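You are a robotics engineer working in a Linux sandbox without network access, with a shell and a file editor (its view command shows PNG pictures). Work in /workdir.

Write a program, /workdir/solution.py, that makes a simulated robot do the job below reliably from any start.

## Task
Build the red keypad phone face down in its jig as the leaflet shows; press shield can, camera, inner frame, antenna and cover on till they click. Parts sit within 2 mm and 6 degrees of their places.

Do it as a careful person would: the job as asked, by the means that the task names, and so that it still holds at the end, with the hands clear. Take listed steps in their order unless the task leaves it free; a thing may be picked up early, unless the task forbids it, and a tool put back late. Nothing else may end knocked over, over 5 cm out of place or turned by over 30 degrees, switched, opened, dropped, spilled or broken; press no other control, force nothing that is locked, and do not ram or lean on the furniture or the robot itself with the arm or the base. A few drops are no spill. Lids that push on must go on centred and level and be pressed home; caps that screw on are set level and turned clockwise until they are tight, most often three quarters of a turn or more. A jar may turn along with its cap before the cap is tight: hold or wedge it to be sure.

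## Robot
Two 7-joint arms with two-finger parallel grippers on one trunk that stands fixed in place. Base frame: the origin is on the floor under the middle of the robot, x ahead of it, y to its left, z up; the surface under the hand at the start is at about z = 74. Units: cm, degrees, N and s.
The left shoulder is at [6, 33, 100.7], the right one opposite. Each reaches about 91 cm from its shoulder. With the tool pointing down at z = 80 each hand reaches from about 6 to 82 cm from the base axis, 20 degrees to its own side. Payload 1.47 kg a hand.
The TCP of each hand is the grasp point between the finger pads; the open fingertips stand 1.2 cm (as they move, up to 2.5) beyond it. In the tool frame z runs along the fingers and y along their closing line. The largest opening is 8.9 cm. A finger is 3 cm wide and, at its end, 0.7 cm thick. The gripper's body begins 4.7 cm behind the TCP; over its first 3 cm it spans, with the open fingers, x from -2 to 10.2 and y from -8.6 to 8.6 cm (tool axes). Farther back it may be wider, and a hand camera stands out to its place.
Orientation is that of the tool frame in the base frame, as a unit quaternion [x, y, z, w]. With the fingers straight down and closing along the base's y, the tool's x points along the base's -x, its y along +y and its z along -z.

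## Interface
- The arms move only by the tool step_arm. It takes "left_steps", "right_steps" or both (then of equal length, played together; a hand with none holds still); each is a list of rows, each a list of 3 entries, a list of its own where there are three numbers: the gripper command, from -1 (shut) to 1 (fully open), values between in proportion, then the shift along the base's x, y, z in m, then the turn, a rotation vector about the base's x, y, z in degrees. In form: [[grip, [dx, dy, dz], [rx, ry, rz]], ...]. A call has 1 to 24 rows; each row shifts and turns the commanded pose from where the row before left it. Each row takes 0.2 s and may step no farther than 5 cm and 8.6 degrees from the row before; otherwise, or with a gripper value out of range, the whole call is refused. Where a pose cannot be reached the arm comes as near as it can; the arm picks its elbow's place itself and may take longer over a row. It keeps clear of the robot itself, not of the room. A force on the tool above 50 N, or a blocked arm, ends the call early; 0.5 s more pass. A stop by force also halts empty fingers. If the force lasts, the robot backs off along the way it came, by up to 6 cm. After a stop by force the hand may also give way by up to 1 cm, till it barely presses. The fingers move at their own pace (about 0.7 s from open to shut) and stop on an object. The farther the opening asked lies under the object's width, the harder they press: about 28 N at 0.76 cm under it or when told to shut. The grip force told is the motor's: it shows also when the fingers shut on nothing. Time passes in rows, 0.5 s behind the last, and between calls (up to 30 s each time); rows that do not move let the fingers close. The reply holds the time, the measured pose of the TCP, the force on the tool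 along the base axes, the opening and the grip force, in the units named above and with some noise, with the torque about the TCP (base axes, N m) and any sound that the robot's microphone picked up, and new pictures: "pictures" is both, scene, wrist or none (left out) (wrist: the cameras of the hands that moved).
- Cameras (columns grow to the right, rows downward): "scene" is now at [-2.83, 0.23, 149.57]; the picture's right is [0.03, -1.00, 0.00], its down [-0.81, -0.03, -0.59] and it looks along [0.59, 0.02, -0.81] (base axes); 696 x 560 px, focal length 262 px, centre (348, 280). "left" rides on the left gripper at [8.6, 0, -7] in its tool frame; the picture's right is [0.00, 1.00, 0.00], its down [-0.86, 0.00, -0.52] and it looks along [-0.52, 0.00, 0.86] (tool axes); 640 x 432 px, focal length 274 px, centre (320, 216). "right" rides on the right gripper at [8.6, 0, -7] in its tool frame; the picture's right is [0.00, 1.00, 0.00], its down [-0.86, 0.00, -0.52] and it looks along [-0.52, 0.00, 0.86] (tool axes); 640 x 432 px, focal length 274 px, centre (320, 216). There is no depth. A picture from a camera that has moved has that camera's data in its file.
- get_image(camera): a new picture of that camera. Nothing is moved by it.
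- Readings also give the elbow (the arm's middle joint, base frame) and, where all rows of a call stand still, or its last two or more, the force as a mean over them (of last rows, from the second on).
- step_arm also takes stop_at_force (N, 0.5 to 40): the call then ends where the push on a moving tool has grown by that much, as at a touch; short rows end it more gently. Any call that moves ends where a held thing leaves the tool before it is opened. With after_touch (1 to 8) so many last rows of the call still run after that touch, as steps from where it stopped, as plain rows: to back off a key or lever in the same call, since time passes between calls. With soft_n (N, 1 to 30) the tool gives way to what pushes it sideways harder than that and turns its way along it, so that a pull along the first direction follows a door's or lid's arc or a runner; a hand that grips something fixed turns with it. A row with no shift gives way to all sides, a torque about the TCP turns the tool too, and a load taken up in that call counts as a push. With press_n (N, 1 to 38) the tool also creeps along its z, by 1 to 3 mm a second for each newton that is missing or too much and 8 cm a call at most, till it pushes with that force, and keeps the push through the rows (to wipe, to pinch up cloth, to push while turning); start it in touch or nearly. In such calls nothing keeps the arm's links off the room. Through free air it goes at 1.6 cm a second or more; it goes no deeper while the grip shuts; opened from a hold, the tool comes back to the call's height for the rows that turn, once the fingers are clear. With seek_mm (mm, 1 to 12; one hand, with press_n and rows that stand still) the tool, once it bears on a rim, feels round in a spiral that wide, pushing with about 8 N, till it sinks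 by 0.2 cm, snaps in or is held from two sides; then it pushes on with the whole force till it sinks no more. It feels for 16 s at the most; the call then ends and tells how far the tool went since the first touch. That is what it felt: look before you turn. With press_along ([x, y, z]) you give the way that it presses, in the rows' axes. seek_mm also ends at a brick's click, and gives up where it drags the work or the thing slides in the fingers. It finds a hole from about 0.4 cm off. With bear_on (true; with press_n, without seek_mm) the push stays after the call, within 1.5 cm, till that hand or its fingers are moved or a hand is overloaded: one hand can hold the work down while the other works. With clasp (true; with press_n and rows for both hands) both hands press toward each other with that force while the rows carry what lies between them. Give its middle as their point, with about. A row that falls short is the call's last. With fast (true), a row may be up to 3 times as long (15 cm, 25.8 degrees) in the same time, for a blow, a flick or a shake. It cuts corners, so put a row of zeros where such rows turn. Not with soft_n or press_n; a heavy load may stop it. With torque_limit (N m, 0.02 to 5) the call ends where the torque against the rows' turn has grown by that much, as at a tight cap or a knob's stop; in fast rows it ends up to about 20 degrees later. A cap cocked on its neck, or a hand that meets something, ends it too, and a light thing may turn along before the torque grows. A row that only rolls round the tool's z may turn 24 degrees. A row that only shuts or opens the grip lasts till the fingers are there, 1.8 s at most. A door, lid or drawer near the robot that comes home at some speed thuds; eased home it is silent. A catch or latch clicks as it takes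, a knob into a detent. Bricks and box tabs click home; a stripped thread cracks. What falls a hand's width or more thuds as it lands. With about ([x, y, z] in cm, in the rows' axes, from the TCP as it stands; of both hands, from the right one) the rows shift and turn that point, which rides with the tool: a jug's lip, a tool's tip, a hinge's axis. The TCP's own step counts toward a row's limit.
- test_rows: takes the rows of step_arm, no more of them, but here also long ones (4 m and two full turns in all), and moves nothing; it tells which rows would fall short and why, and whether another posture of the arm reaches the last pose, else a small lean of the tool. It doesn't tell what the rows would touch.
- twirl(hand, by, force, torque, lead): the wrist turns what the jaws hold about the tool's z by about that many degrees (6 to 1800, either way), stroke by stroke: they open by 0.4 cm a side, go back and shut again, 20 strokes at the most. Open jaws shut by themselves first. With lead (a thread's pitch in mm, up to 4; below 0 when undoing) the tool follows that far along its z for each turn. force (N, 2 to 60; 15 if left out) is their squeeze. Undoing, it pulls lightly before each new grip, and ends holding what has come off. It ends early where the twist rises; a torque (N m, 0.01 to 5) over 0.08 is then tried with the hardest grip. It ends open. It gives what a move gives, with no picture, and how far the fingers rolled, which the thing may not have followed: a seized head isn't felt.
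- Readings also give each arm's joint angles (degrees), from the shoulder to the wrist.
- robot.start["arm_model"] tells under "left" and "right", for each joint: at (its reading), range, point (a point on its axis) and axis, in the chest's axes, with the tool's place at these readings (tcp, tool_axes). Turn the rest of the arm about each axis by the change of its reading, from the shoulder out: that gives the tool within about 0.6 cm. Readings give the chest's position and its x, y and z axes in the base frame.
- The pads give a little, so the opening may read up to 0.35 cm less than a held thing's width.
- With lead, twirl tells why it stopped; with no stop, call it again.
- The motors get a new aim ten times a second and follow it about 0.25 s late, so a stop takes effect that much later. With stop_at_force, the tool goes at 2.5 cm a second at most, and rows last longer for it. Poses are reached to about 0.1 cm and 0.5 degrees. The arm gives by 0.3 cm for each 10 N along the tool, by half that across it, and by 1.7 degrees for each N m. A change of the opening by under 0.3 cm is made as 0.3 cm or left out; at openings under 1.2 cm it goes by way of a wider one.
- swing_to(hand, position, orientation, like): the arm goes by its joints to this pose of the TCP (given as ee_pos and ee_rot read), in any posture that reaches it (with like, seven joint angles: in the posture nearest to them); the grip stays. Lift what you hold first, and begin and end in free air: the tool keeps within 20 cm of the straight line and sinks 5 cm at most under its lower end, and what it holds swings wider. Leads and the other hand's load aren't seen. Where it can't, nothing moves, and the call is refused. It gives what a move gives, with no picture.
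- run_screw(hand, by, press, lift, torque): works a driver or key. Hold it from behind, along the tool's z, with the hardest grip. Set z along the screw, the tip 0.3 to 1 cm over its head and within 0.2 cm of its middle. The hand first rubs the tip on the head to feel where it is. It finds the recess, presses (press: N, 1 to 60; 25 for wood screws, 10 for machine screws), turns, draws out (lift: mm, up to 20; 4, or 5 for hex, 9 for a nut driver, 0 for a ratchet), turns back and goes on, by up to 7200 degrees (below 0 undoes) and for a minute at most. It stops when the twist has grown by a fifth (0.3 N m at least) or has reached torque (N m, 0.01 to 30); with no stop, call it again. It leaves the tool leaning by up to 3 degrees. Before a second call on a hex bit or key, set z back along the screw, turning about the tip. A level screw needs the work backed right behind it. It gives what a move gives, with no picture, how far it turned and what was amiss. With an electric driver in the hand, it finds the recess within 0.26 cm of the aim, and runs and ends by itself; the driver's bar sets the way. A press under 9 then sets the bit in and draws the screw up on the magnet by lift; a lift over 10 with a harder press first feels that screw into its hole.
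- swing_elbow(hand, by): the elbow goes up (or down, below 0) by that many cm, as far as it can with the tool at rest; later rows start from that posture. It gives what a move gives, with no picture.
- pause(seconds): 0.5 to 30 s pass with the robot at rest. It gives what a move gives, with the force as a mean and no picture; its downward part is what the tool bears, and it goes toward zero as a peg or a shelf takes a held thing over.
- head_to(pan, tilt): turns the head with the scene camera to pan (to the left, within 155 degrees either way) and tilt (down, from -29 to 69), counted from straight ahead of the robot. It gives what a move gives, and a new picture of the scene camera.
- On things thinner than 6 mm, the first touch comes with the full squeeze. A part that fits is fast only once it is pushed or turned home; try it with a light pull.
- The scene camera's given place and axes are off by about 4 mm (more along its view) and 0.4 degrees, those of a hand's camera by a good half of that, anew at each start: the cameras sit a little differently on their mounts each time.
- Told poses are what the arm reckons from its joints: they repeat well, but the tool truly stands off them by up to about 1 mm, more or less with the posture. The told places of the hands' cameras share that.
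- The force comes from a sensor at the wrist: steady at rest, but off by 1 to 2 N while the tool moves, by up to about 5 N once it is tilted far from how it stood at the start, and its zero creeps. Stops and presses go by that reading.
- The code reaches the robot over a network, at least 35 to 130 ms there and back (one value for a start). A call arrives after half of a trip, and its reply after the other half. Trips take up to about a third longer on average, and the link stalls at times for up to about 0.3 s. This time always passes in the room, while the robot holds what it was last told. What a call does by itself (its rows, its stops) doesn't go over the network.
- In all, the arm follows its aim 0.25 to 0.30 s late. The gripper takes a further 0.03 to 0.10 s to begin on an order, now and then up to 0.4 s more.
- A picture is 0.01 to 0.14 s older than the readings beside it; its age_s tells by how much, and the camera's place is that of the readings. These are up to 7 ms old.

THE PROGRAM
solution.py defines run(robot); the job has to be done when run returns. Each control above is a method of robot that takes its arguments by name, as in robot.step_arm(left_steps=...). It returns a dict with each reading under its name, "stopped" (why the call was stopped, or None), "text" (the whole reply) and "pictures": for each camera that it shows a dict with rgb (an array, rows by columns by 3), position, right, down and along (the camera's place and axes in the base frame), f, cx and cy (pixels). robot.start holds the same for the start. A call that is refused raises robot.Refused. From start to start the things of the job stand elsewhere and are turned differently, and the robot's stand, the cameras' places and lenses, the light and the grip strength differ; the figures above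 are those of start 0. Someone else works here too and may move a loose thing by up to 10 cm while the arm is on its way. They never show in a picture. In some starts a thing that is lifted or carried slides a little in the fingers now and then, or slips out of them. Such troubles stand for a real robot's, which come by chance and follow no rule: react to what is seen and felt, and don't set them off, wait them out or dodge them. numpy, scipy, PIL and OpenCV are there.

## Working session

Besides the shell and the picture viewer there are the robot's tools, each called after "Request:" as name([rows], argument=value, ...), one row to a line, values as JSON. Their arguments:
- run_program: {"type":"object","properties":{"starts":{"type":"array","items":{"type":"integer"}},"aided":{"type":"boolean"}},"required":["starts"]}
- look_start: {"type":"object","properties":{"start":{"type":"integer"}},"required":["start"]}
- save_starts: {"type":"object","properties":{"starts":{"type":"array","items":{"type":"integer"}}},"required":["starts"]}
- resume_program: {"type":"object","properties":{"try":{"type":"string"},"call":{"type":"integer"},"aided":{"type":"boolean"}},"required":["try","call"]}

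Start 0 reads:
clock: 0.0
left_ee_pos: [43.4, 15.98, 106.67]
left_ee_rot: [0.0, 1.0, 0.001, -0.001]
left_force: [0.0, 0.0, 0.0]
left_wrist_torque: [0.0, 0.0, 0.0]
left_finger_gap: 8.9
left_finger_force: 0.1
left_joint angles: [39.9, -13.6, -13.5, 114.4, -3.2, 79.0, -152.7]
left_elbow: [5.28, 35.2, 130.4]
right_ee_pos: [38.85, -25.01, 109.48]
right_ee_rot: [0.0, 1.0, -0.001, 0.001]
right_force: [0.0, 0.0, 0.0]
right_wrist_torque: [0.0, 0.0, 0.0]
right_finger_gap: 8.9
right_finger_force: 0.1
right_joint angles: [75.7, -41.1, -41.1, 120.0, -25.7, 93.0, -139.0]
right_elbow: [5.3, -49.6, 125.38]
chest position: [-0.0, -0.01, 100.71]
chest axes: [[1.0, 0.0004, 0.0], [-0.0004, 1.0, 0.0], [0.0, 0.0, 1.0]]
head pan, tilt: [1.8, 54.2]
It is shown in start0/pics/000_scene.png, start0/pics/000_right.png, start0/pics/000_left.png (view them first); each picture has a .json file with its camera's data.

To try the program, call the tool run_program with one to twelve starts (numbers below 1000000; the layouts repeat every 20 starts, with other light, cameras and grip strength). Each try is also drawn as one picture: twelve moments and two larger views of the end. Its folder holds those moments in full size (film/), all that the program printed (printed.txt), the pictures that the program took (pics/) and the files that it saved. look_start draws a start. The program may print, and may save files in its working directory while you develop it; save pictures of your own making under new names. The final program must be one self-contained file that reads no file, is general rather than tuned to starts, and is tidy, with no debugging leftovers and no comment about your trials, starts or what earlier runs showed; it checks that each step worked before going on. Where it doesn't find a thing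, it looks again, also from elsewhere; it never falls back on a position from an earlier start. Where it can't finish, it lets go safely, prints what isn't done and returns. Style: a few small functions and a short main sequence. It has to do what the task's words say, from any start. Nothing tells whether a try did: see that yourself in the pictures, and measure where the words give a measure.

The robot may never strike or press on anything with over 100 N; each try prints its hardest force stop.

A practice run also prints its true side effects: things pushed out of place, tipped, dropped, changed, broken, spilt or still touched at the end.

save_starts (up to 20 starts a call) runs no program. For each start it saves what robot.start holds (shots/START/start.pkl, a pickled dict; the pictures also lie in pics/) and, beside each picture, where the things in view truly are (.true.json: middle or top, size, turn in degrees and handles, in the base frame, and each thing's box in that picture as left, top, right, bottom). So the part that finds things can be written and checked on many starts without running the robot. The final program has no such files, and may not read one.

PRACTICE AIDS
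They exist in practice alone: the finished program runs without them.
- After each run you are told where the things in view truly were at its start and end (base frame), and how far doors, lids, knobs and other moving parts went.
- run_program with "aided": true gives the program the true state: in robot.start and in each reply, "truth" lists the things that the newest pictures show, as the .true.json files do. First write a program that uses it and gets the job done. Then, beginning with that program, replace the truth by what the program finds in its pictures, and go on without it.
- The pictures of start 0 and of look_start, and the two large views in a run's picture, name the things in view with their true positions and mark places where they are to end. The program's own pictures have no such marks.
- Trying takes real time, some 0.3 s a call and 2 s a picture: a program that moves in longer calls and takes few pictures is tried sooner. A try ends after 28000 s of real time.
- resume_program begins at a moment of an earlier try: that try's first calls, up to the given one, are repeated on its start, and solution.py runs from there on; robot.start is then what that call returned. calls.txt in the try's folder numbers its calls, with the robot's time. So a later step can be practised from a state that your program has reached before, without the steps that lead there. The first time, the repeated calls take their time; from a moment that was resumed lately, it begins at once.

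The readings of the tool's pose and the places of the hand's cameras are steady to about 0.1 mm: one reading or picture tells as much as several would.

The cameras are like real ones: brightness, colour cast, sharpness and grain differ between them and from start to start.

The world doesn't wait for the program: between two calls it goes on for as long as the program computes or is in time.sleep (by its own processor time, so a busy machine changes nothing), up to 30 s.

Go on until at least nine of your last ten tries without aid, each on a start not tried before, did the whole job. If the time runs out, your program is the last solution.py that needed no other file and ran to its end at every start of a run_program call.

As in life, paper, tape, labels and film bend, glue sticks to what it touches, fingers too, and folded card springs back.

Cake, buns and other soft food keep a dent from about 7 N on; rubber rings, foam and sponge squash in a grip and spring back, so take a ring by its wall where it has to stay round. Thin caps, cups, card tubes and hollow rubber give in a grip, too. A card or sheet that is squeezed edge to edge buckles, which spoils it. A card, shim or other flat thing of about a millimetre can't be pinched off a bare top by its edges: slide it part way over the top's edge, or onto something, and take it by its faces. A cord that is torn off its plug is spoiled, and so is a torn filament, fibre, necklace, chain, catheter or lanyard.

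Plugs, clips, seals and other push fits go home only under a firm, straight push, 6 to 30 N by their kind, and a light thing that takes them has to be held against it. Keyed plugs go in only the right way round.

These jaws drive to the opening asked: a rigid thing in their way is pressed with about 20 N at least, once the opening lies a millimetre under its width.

```bash
cd /workdir; ls -laR . | head -50; cat start0/pics/*.json
```

```text
.:
total 16
drwxr-xr-x  4 agent agent 4096 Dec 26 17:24 .
drwxr-xr-x 22 root  root  4096 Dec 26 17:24 ..
drwxr-xr-x  2 agent agent 4096 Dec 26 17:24 pics
drwxr-xr-x  3 agent agent 4096 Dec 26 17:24 start0

./pics:
total 8
drwxr-xr-x 2 agent agent 4096 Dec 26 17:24 .
drwxr-xr-x 4 agent agent 4096 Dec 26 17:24 ..

./start0:
total 12
drwxr-xr-x 3 agent agent 4096 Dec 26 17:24 .
drwxr-xr-x 4 agent agent 4096 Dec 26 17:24 ..
drwxr-xr-x 2 agent agent 4096 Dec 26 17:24 pics

./start0/pics:
total 1284
drwxr-xr-x 2 agent agent   4096 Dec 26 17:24 .
drwxr-xr-x 3 agent agent   4096 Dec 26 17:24 ..
-rw-r--r-- 1 agent agent    189 Jan  1  1970 000_left.json
-rw-r--r-- 1 agent agent 359916 Jan  1  1970 000_left.png
-rw-r--r-- 1 agent agent    195 Jan  1  1970 000_right.json
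-rw-r--r-- 1 agent agent 363944 Jan  1  1970 000_right.png
-rw-r--r-- 1 agent agent    195 Jan  1  1970 000_scene.json
-rw-r--r-- 1 agent agent 569123 Jan  1  1970 000_scene.png
{"position": [34.84, 15.95, 113.73], "right": [0.0014, 1.0, 0.0007], "down": [0.856, -0.0016, 0.517], "along": [0.517, -0.0002, -0.856], "f": 274.1, "cx": 320.0, "cy": 216.0, "age_s": 0.03}{"position": [30.35, -24.99, 116.42], "right": [0.0021, 1.0, -0.0011], "down": [0.8548, -0.0012, 0.5189], "along": [0.5189, -0.002, -0.8548], "f": 274.1, "cx": 320.0, "cy": 216.0, "age_s": 0.033}{"position": [-2.83, 0.23, 149.57], "right": [0.0316, -0.9995, 0.0], "down": [-0.8102, -0.0256, -0.5857], "along": [0.5854, 0.0185, -0.8106], "f": 262.1, "cx": 348.0, "cy": 280.0, "age_s": 0.021}
```

View /workdir/start0/pics/000_scene.png

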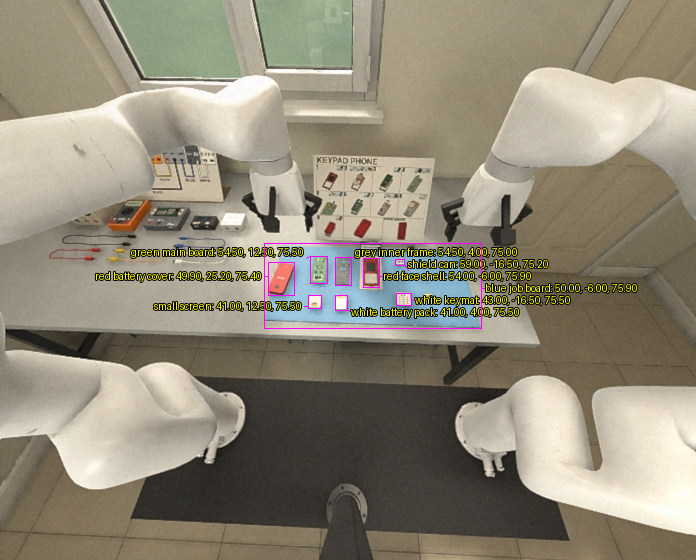

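View /workdir/start0/pics/000_right.png

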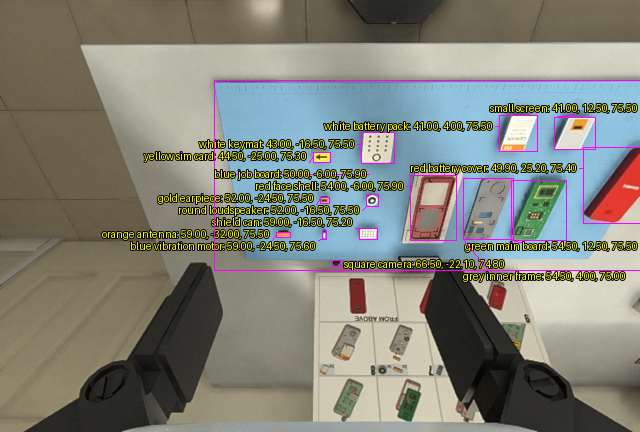

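View /workdir/start0/pics/000_left.png

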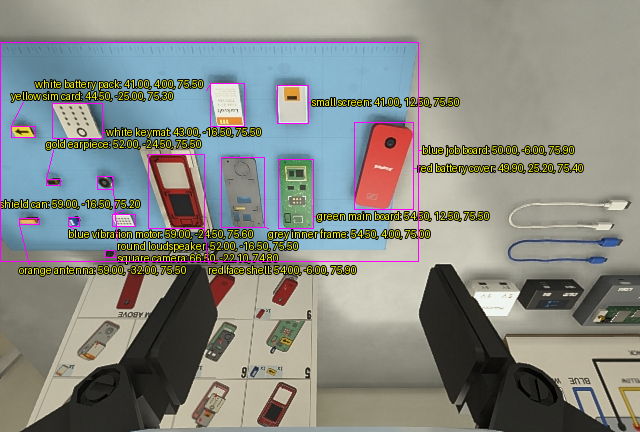

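Request:
save_starts(starts=[0,1,2,3,4,5,6,7,8,9,10,11,12,13,14,15,16,17,18,19])

```text
shots/0: start.pkl, pics/000_scene.true.json, pics/000_right.true.json, pics/000_left.true.json
shots/1: start.pkl, pics/000_scene.true.json, pics/000_right.true.json, pics/000_left.true.json
shots/2: start.pkl, pics/000_scene.true.json, pics/000_right.true.json, pics/000_left.true.json
shots/3: start.pkl, pics/000_scene.true.json, pics/000_right.true.json, pics/000_left.true.json
shots/4: start.pkl, pics/000_scene.true.json, pics/000_right.true.json, pics/000_left.true.json
shots/5: start.pkl, pics/000_scene.true.json, pics/000_right.true.json, pics/000_left.true.json
shots/6: start.pkl, pics/000_scene.true.json, pics/000_right.true.json, pics/000_left.true.json
shots/7: start.pkl, pics/000_scene.true.json, pics/000_right.true.json, pics/000_left.true.json
shots/8: start.pkl, pics/000_scene.true.json, pics/000_right.true.json, pics/000_left.true.json
shots/9: start.pkl, pics/000_scene.true.json, pics/000_right.true.json, pics/000_left.true.json
shots/10: start.pkl, pics/000_scene.true.json, pics/000_right.true.json, pics/000_left.true.json
shots/11: start.pkl, pics/000_scene.true.json, pics/000_right.true.json, pics/000_left.true.json
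shots/12: start.pkl, pics/000_scene.true.json, pics/000_right.true.json, pics/000_left.true.json
shots/13: start.pkl, pics/000_scene.true.json, pics/000_right.true.json, pics/000_left.true.json
shots/14: start.pkl, pics/000_scene.true.json, pics/000_right.true.json, pics/000_left.true.json
shots/15: start.pkl, pics/000_scene.true.json, pics/000_right.true.json, pics/000_left.true.json
shots/16: start.pkl, pics/000_scene.true.json, pics/000_right.true.json, pics/000_left.true.json
shots/17: start.pkl, pics/000_scene.true.json, pics/000_right.true.json, pics/000_left.true.json
shots/18: start.pkl, pics/000_scene.true.json, pics/000_right.true.json, pics/000_left.true.json
shots/19: start.pkl, pics/000_scene.true.json, pics/000_right.true.json, pics/000_left.true.json
```

```bash
cd /workdir; nproc; free -g; python3 -c "import cv2, scipy, numpy, sys; print(cv2.__version__, scipy.__version__, numpy.__version__, sys.version)"; pip list 2>/dev/null
```

```text
2
               total        used        free      shared  buff/cache   available
Mem:               3           0           3           0           0           3
Swap:              0           0           0
4.12.0 1.16.1 2.3.5 3.13.15 (main, Aug  5 2026, 12:25:43) [GCC 15.3.0]
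```

```bash
cd /workdir; ls -R shots/0; cat shots/0/pics/000_right.true.json; echo; python3 -c "
import pickle
d=pickle.load(open('shots/0/start.pkl','rb'))
for k,v in d.items():
    if k=='pictures':
        for c,p in v.items(): print(c,{a:(b.shape if a=='rgb' else b) for a,b in p.items()})
    else: print(k,v)
"
```

```text
shots/0:
pics
start.pkl

shots/0/pics:
000_left.json
000_left.png
000_left.true.json
000_right.json
000_right.png
000_right.true.json
000_scene.json
000_scene.png
000_scene.true.json
{"time_s": 0.0, "things": [{"name": "gold earpiece", "centre": [52.0, -24.5, 75.5], "size": [1.6, 0.9, 0.4], "yaw": -90.0, "tilt": 0, "foot_top_z": [75.3, 75.7], "box": [320, 197, 329, 203]}, {"name": "small screen", "centre": [41.0, 12.5, 75.5], "size": [3.8, 4.6, 0.3], "yaw": -90.0, "tilt": 0, "foot_top_z": [75.3, 75.6], "box": [554, 117, 595, 149]}, {"name": "white keymat", "centre": [43.0, -16.5, 75.5], "size": [4.5, 4.6, 0.5], "yaw": -90.0, "tilt": 0, "foot_top_z": [75.3, 75.8], "box": [361, 132, 394, 163]}, {"name": "green main board", "centre": [54.5, 12.5, 75.5], "size": [5.0, 12.0, 0.4], "yaw": -90.0, "tilt": 0, "foot_top_z": [75.3, 75.7], "box": [511, 180, 566, 240]}, {"name": "blue vibration motor", "centre": [59.0, -24.5, 75.6], "size": [0.7, 1.5, 0.7], "yaw": -90.0, "tilt": 0, "foot_top_z": [75.3, 75.9], "box": [322, 230, 326, 239]}, {"name": "yellow sim card", "centre": [44.5, -25.0, 75.3], "size": [2.5, 1.5, 0.1], "yaw": -90.0, "tilt": 0, "foot_top_z": [75.3, 75.4], "box": [313, 152, 330, 162]}, {"name": "round loudspeaker", "centre": [52.0, -16.5, 75.5], "size": [2.0, 2.0, 0.4], "yaw": -90.0, "tilt": 0, "foot_top_z": [75.3, 75.7], "box": [366, 194, 378, 206]}, {"name": "white battery pack", "centre": [41.0, 4.0, 75.5], "size": [3.6, 5.2, 0.5], "yaw":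 -90.0, "tilt": 0, "foot_top_z": [75.3, 75.8], "box": [499, 115, 537, 151]}, {"name": "shield can", "centre": [59.0, -16.5, 75.2], "size": [3.0, 2.2, 0.3], "yaw": -90.0, "tilt": 0, "foot_top_z": [75.1, 75.4], "box": [359, 228, 377, 239]}, {"name": "square camera", "centre": [66.5, -22.1, 74.8], "size": [1.2, 1.2, 0.9], "yaw": 137.0, "tilt": 30, "foot_top_z": [74.0, 75.6], "box": [332, 260, 340, 266]}, {"name": "grey inner frame", "centre": [54.5, 4.0, 75.0], "size": [5.1, 12.1, 0.8], "yaw": -90.0, "tilt": 0, "foot_top_z": [74.6, 75.4], "box": [463, 178, 513, 239]}, {"name": "orange antenna", "centre": [59.0, -32.0, 75.5], "size": [2.6, 0.8, 0.5], "yaw": -90.0, "tilt": 0, "foot_top_z": [75.3, 75.8], "box": [276, 232, 290, 237]}, {"name": "red battery cover", "centre": [49.9, 25.2, 75.4], "size": [5.6, 12.6, 1.5], "yaw": 81.0, "tilt": 0, "foot_top_z": [74.6, 76.1], "box": [583, 147, 640, 223]}, {"name": "blue job board", "centre": [50.0, -6.0, 75.9], "size": [68.0, 32.0, 3.8], "yaw": -90.0, "tilt": 0, "foot_top_z": [74.0, 77.8], "box": [214, 80, 640, 270]}, {"name": "red face shell", "centre": [54.0, -6.0, 75.9], "size": [5.6, 12.6, 1.4], "yaw": -90.0, "tilt": 0, "foot_top_z": [75.2, 76.6], "box": [410, 175, 456, 240]}]}
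stopped None
text clock: 0.0
left_ee_pos: [43.4, 15.98, 106.67]
left_ee_rot: [0.0, 1.0, 0.001, -0.001]
left_force: [0.0, 0.0, 0.0]
left_wrist_torque: [0.0, 0.0, 0.0]
left_finger_gap: 8.9
left_finger_force: 0.1
left_joint angles: [39.9, -13.6, -13.5, 114.4, -3.2, 79.0, -152.7]
left_elbow: [5.28, 35.2, 130.4]
right_ee_pos: [38.85, -25.01, 109.48]
right_ee_rot: [0.0, 1.0, -0.001, 0.001]
right_force: [0.0, 0.0, 0.0]
right_wrist_torque: [0.0, 0.0, 0.0]
right_finger_gap: 8.9
right_finger_force: 0.1
right_joint angles: [75.7, -41.1, -41.1, 120.0, -25.7, 93.0, -139.0]
right_elbow: [5.3, -49.6, 125.38]
chest position: [-0.0, -0.01, 100.71]
chest axes: [[1.0, 0.0004, 0.0], [-0.0004, 1.0, 0.0], [0.0, 0.0, 1.0]]
head pan, tilt: [1.8, 54.2]
clock 0.0
left_ee_pos [43.4, 15.98, 106.67]
left_ee_rot [0.0, 1.0, 0.001, -0.001]
left_force [0.0, 0.0, 0.0]
left_wrist_torque [0.0, 0.0, 0.0]
left_finger_gap 8.9
left_finger_force 0.1
left_joint angles [39.9, -13.6, -13.5, 114.4, -3.2, 79.0, -152.7]
left_elbow [5.28, 35.2, 130.4]
right_ee_pos [38.85, -25.01, 109.48]
right_ee_rot [0.0, 1.0, -0.001, 0.001]
right_force [0.0, 0.0, 0.0]
right_wrist_torque [0.0, 0.0, 0.0]
right_finger_gap 8.9
right_finger_force 0.1
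right_joint angles [75.7, -41.1, -41.1, 120.0, -25.7, 93.0, -139.0]
right_elbow [5.3, -49.6, 125.38]
chest position [-0.0, -0.01, 100.71]
chest axes [[1.0, 0.0004, 0.0], [-0.0004, 1.0, 0.0], [0.0, 0.0, 1.0]]
head pan, tilt [1.8, 54.2]
scene {'position': array([ -2.83,   0.23, 149.57]), 'right': array([ 0.0316, -0.9995,  0.    ]), 'down': array([-0.8102, -0.0256, -0.5857]), 'along': array([ 0.5854,  0.0185, -0.8106]), 'f': 262.1, 'cx': 348.0, 'cy': 280.0, 'age_s': 0.021, 'rgb': (560, 696, 3)}
right {'position': array([ 30.35, -24.99, 116.42]), 'right': array([ 0.0021,  1.    , -0.0011]), 'down': array([ 0.8548, -0.0012,  0.5189]), 'along': array([ 0.5189, -0.002 , -0.8548]), 'f': 274.1, 'cx': 320.0, 'cy': 216.0, 'age_s': 0.033, 'rgb': (432, 640, 3)}
left {'position': array([ 34.84,  15.95, 113.73]), 'right': array([1.4e-03, 1.0e+00, 7.0e-04]), 'down': array([ 0.856 , -0.0016,  0.517 ]), 'along': array([ 5.17e-01, -2.00e-04, -8.56e-01]), 'f': 274.1, 'cx': 320.0, 'cy': 216.0, 'age_s': 0.03, 'rgb': (432, 640, 3)}
arm_model {'left': {'at': [39.89, -13.57, -13.51, 114.36, -3.24, 78.96, -152.65], 'range': [[-175.0, 175.0], [-116.0, 118.0], [-175.0, 175.0], [-3.0, 181.0], [-175.0, 175.0], [-95.0, 178.0], [-175.0, 175.0]], 'point': [[6.0, 33.0, 0.0], [6.0, 33.0, 0.0], [0.73, 37.41, 28.48], [5.32, 35.17, 29.68], [36.69, 19.42, 30.65], [36.69, 19.42, 30.65], [43.43, 15.94, 20.94]], 'axis': [[0.0, 0.0, -1.0], [0.6413, 0.7673, 0.0], [0.18, -0.1505, -0.9721], [0.4493, 0.8917, -0.0548], [-0.8714, 0.451, 0.1932], [0.4597, 0.8881, 0.0006], [0.0013, -0.0014, 1.0]], 'slides': [False, False, False, False, False, False, False], 'tcp': [43.41, 15.96, 5.96], 'tool_axes': [[-1.0, 0.0004, 0.0013], [0.0004, 1.0, 0.0014], [-0.0013, 0.0014, -1.0]]}, 'right': {'at': [75.66, -41.08, -41.07, 120.0, -25.69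, 92.98, -139.02], 'range': [[-175.0, 175.0], [-116.0, 118.0], [-175.0, 175.0], [-3.0, 181.0], [-175.0, 175.0], [-95.0, 178.0], [-175.0, 175.0]], 'point': [[6.0, -33.0, 0.0], [6.0, -33.0, 0.0], [1.23, -51.65, 22.09], [5.31, -49.62, 24.69], [33.07, -29.98, 33.45], [33.07, -29.98, 33.45], [38.83, -25.01, 23.75]], 'axis': [[0.0, 0.0, 1.0], [-0.9688, 0.2477, 0.0], [-0.1628, -0.6366, 0.7538], [-0.6077, 0.6666, 0.4317], [0.7545, 0.6542, 0.0522], [-0.655, 0.7556, -0.0013], [0.001, -0.0009, -1.0]], 'slides': [False, False, False, False, False, False, False], 'tcp': [38.84, -25.03, 8.77], 'tool_axes': [[-1.0, 0.001, -0.001], [0.001, 1.0, -0.0009], [0.001, -0.0009, -1.0]]}}
```

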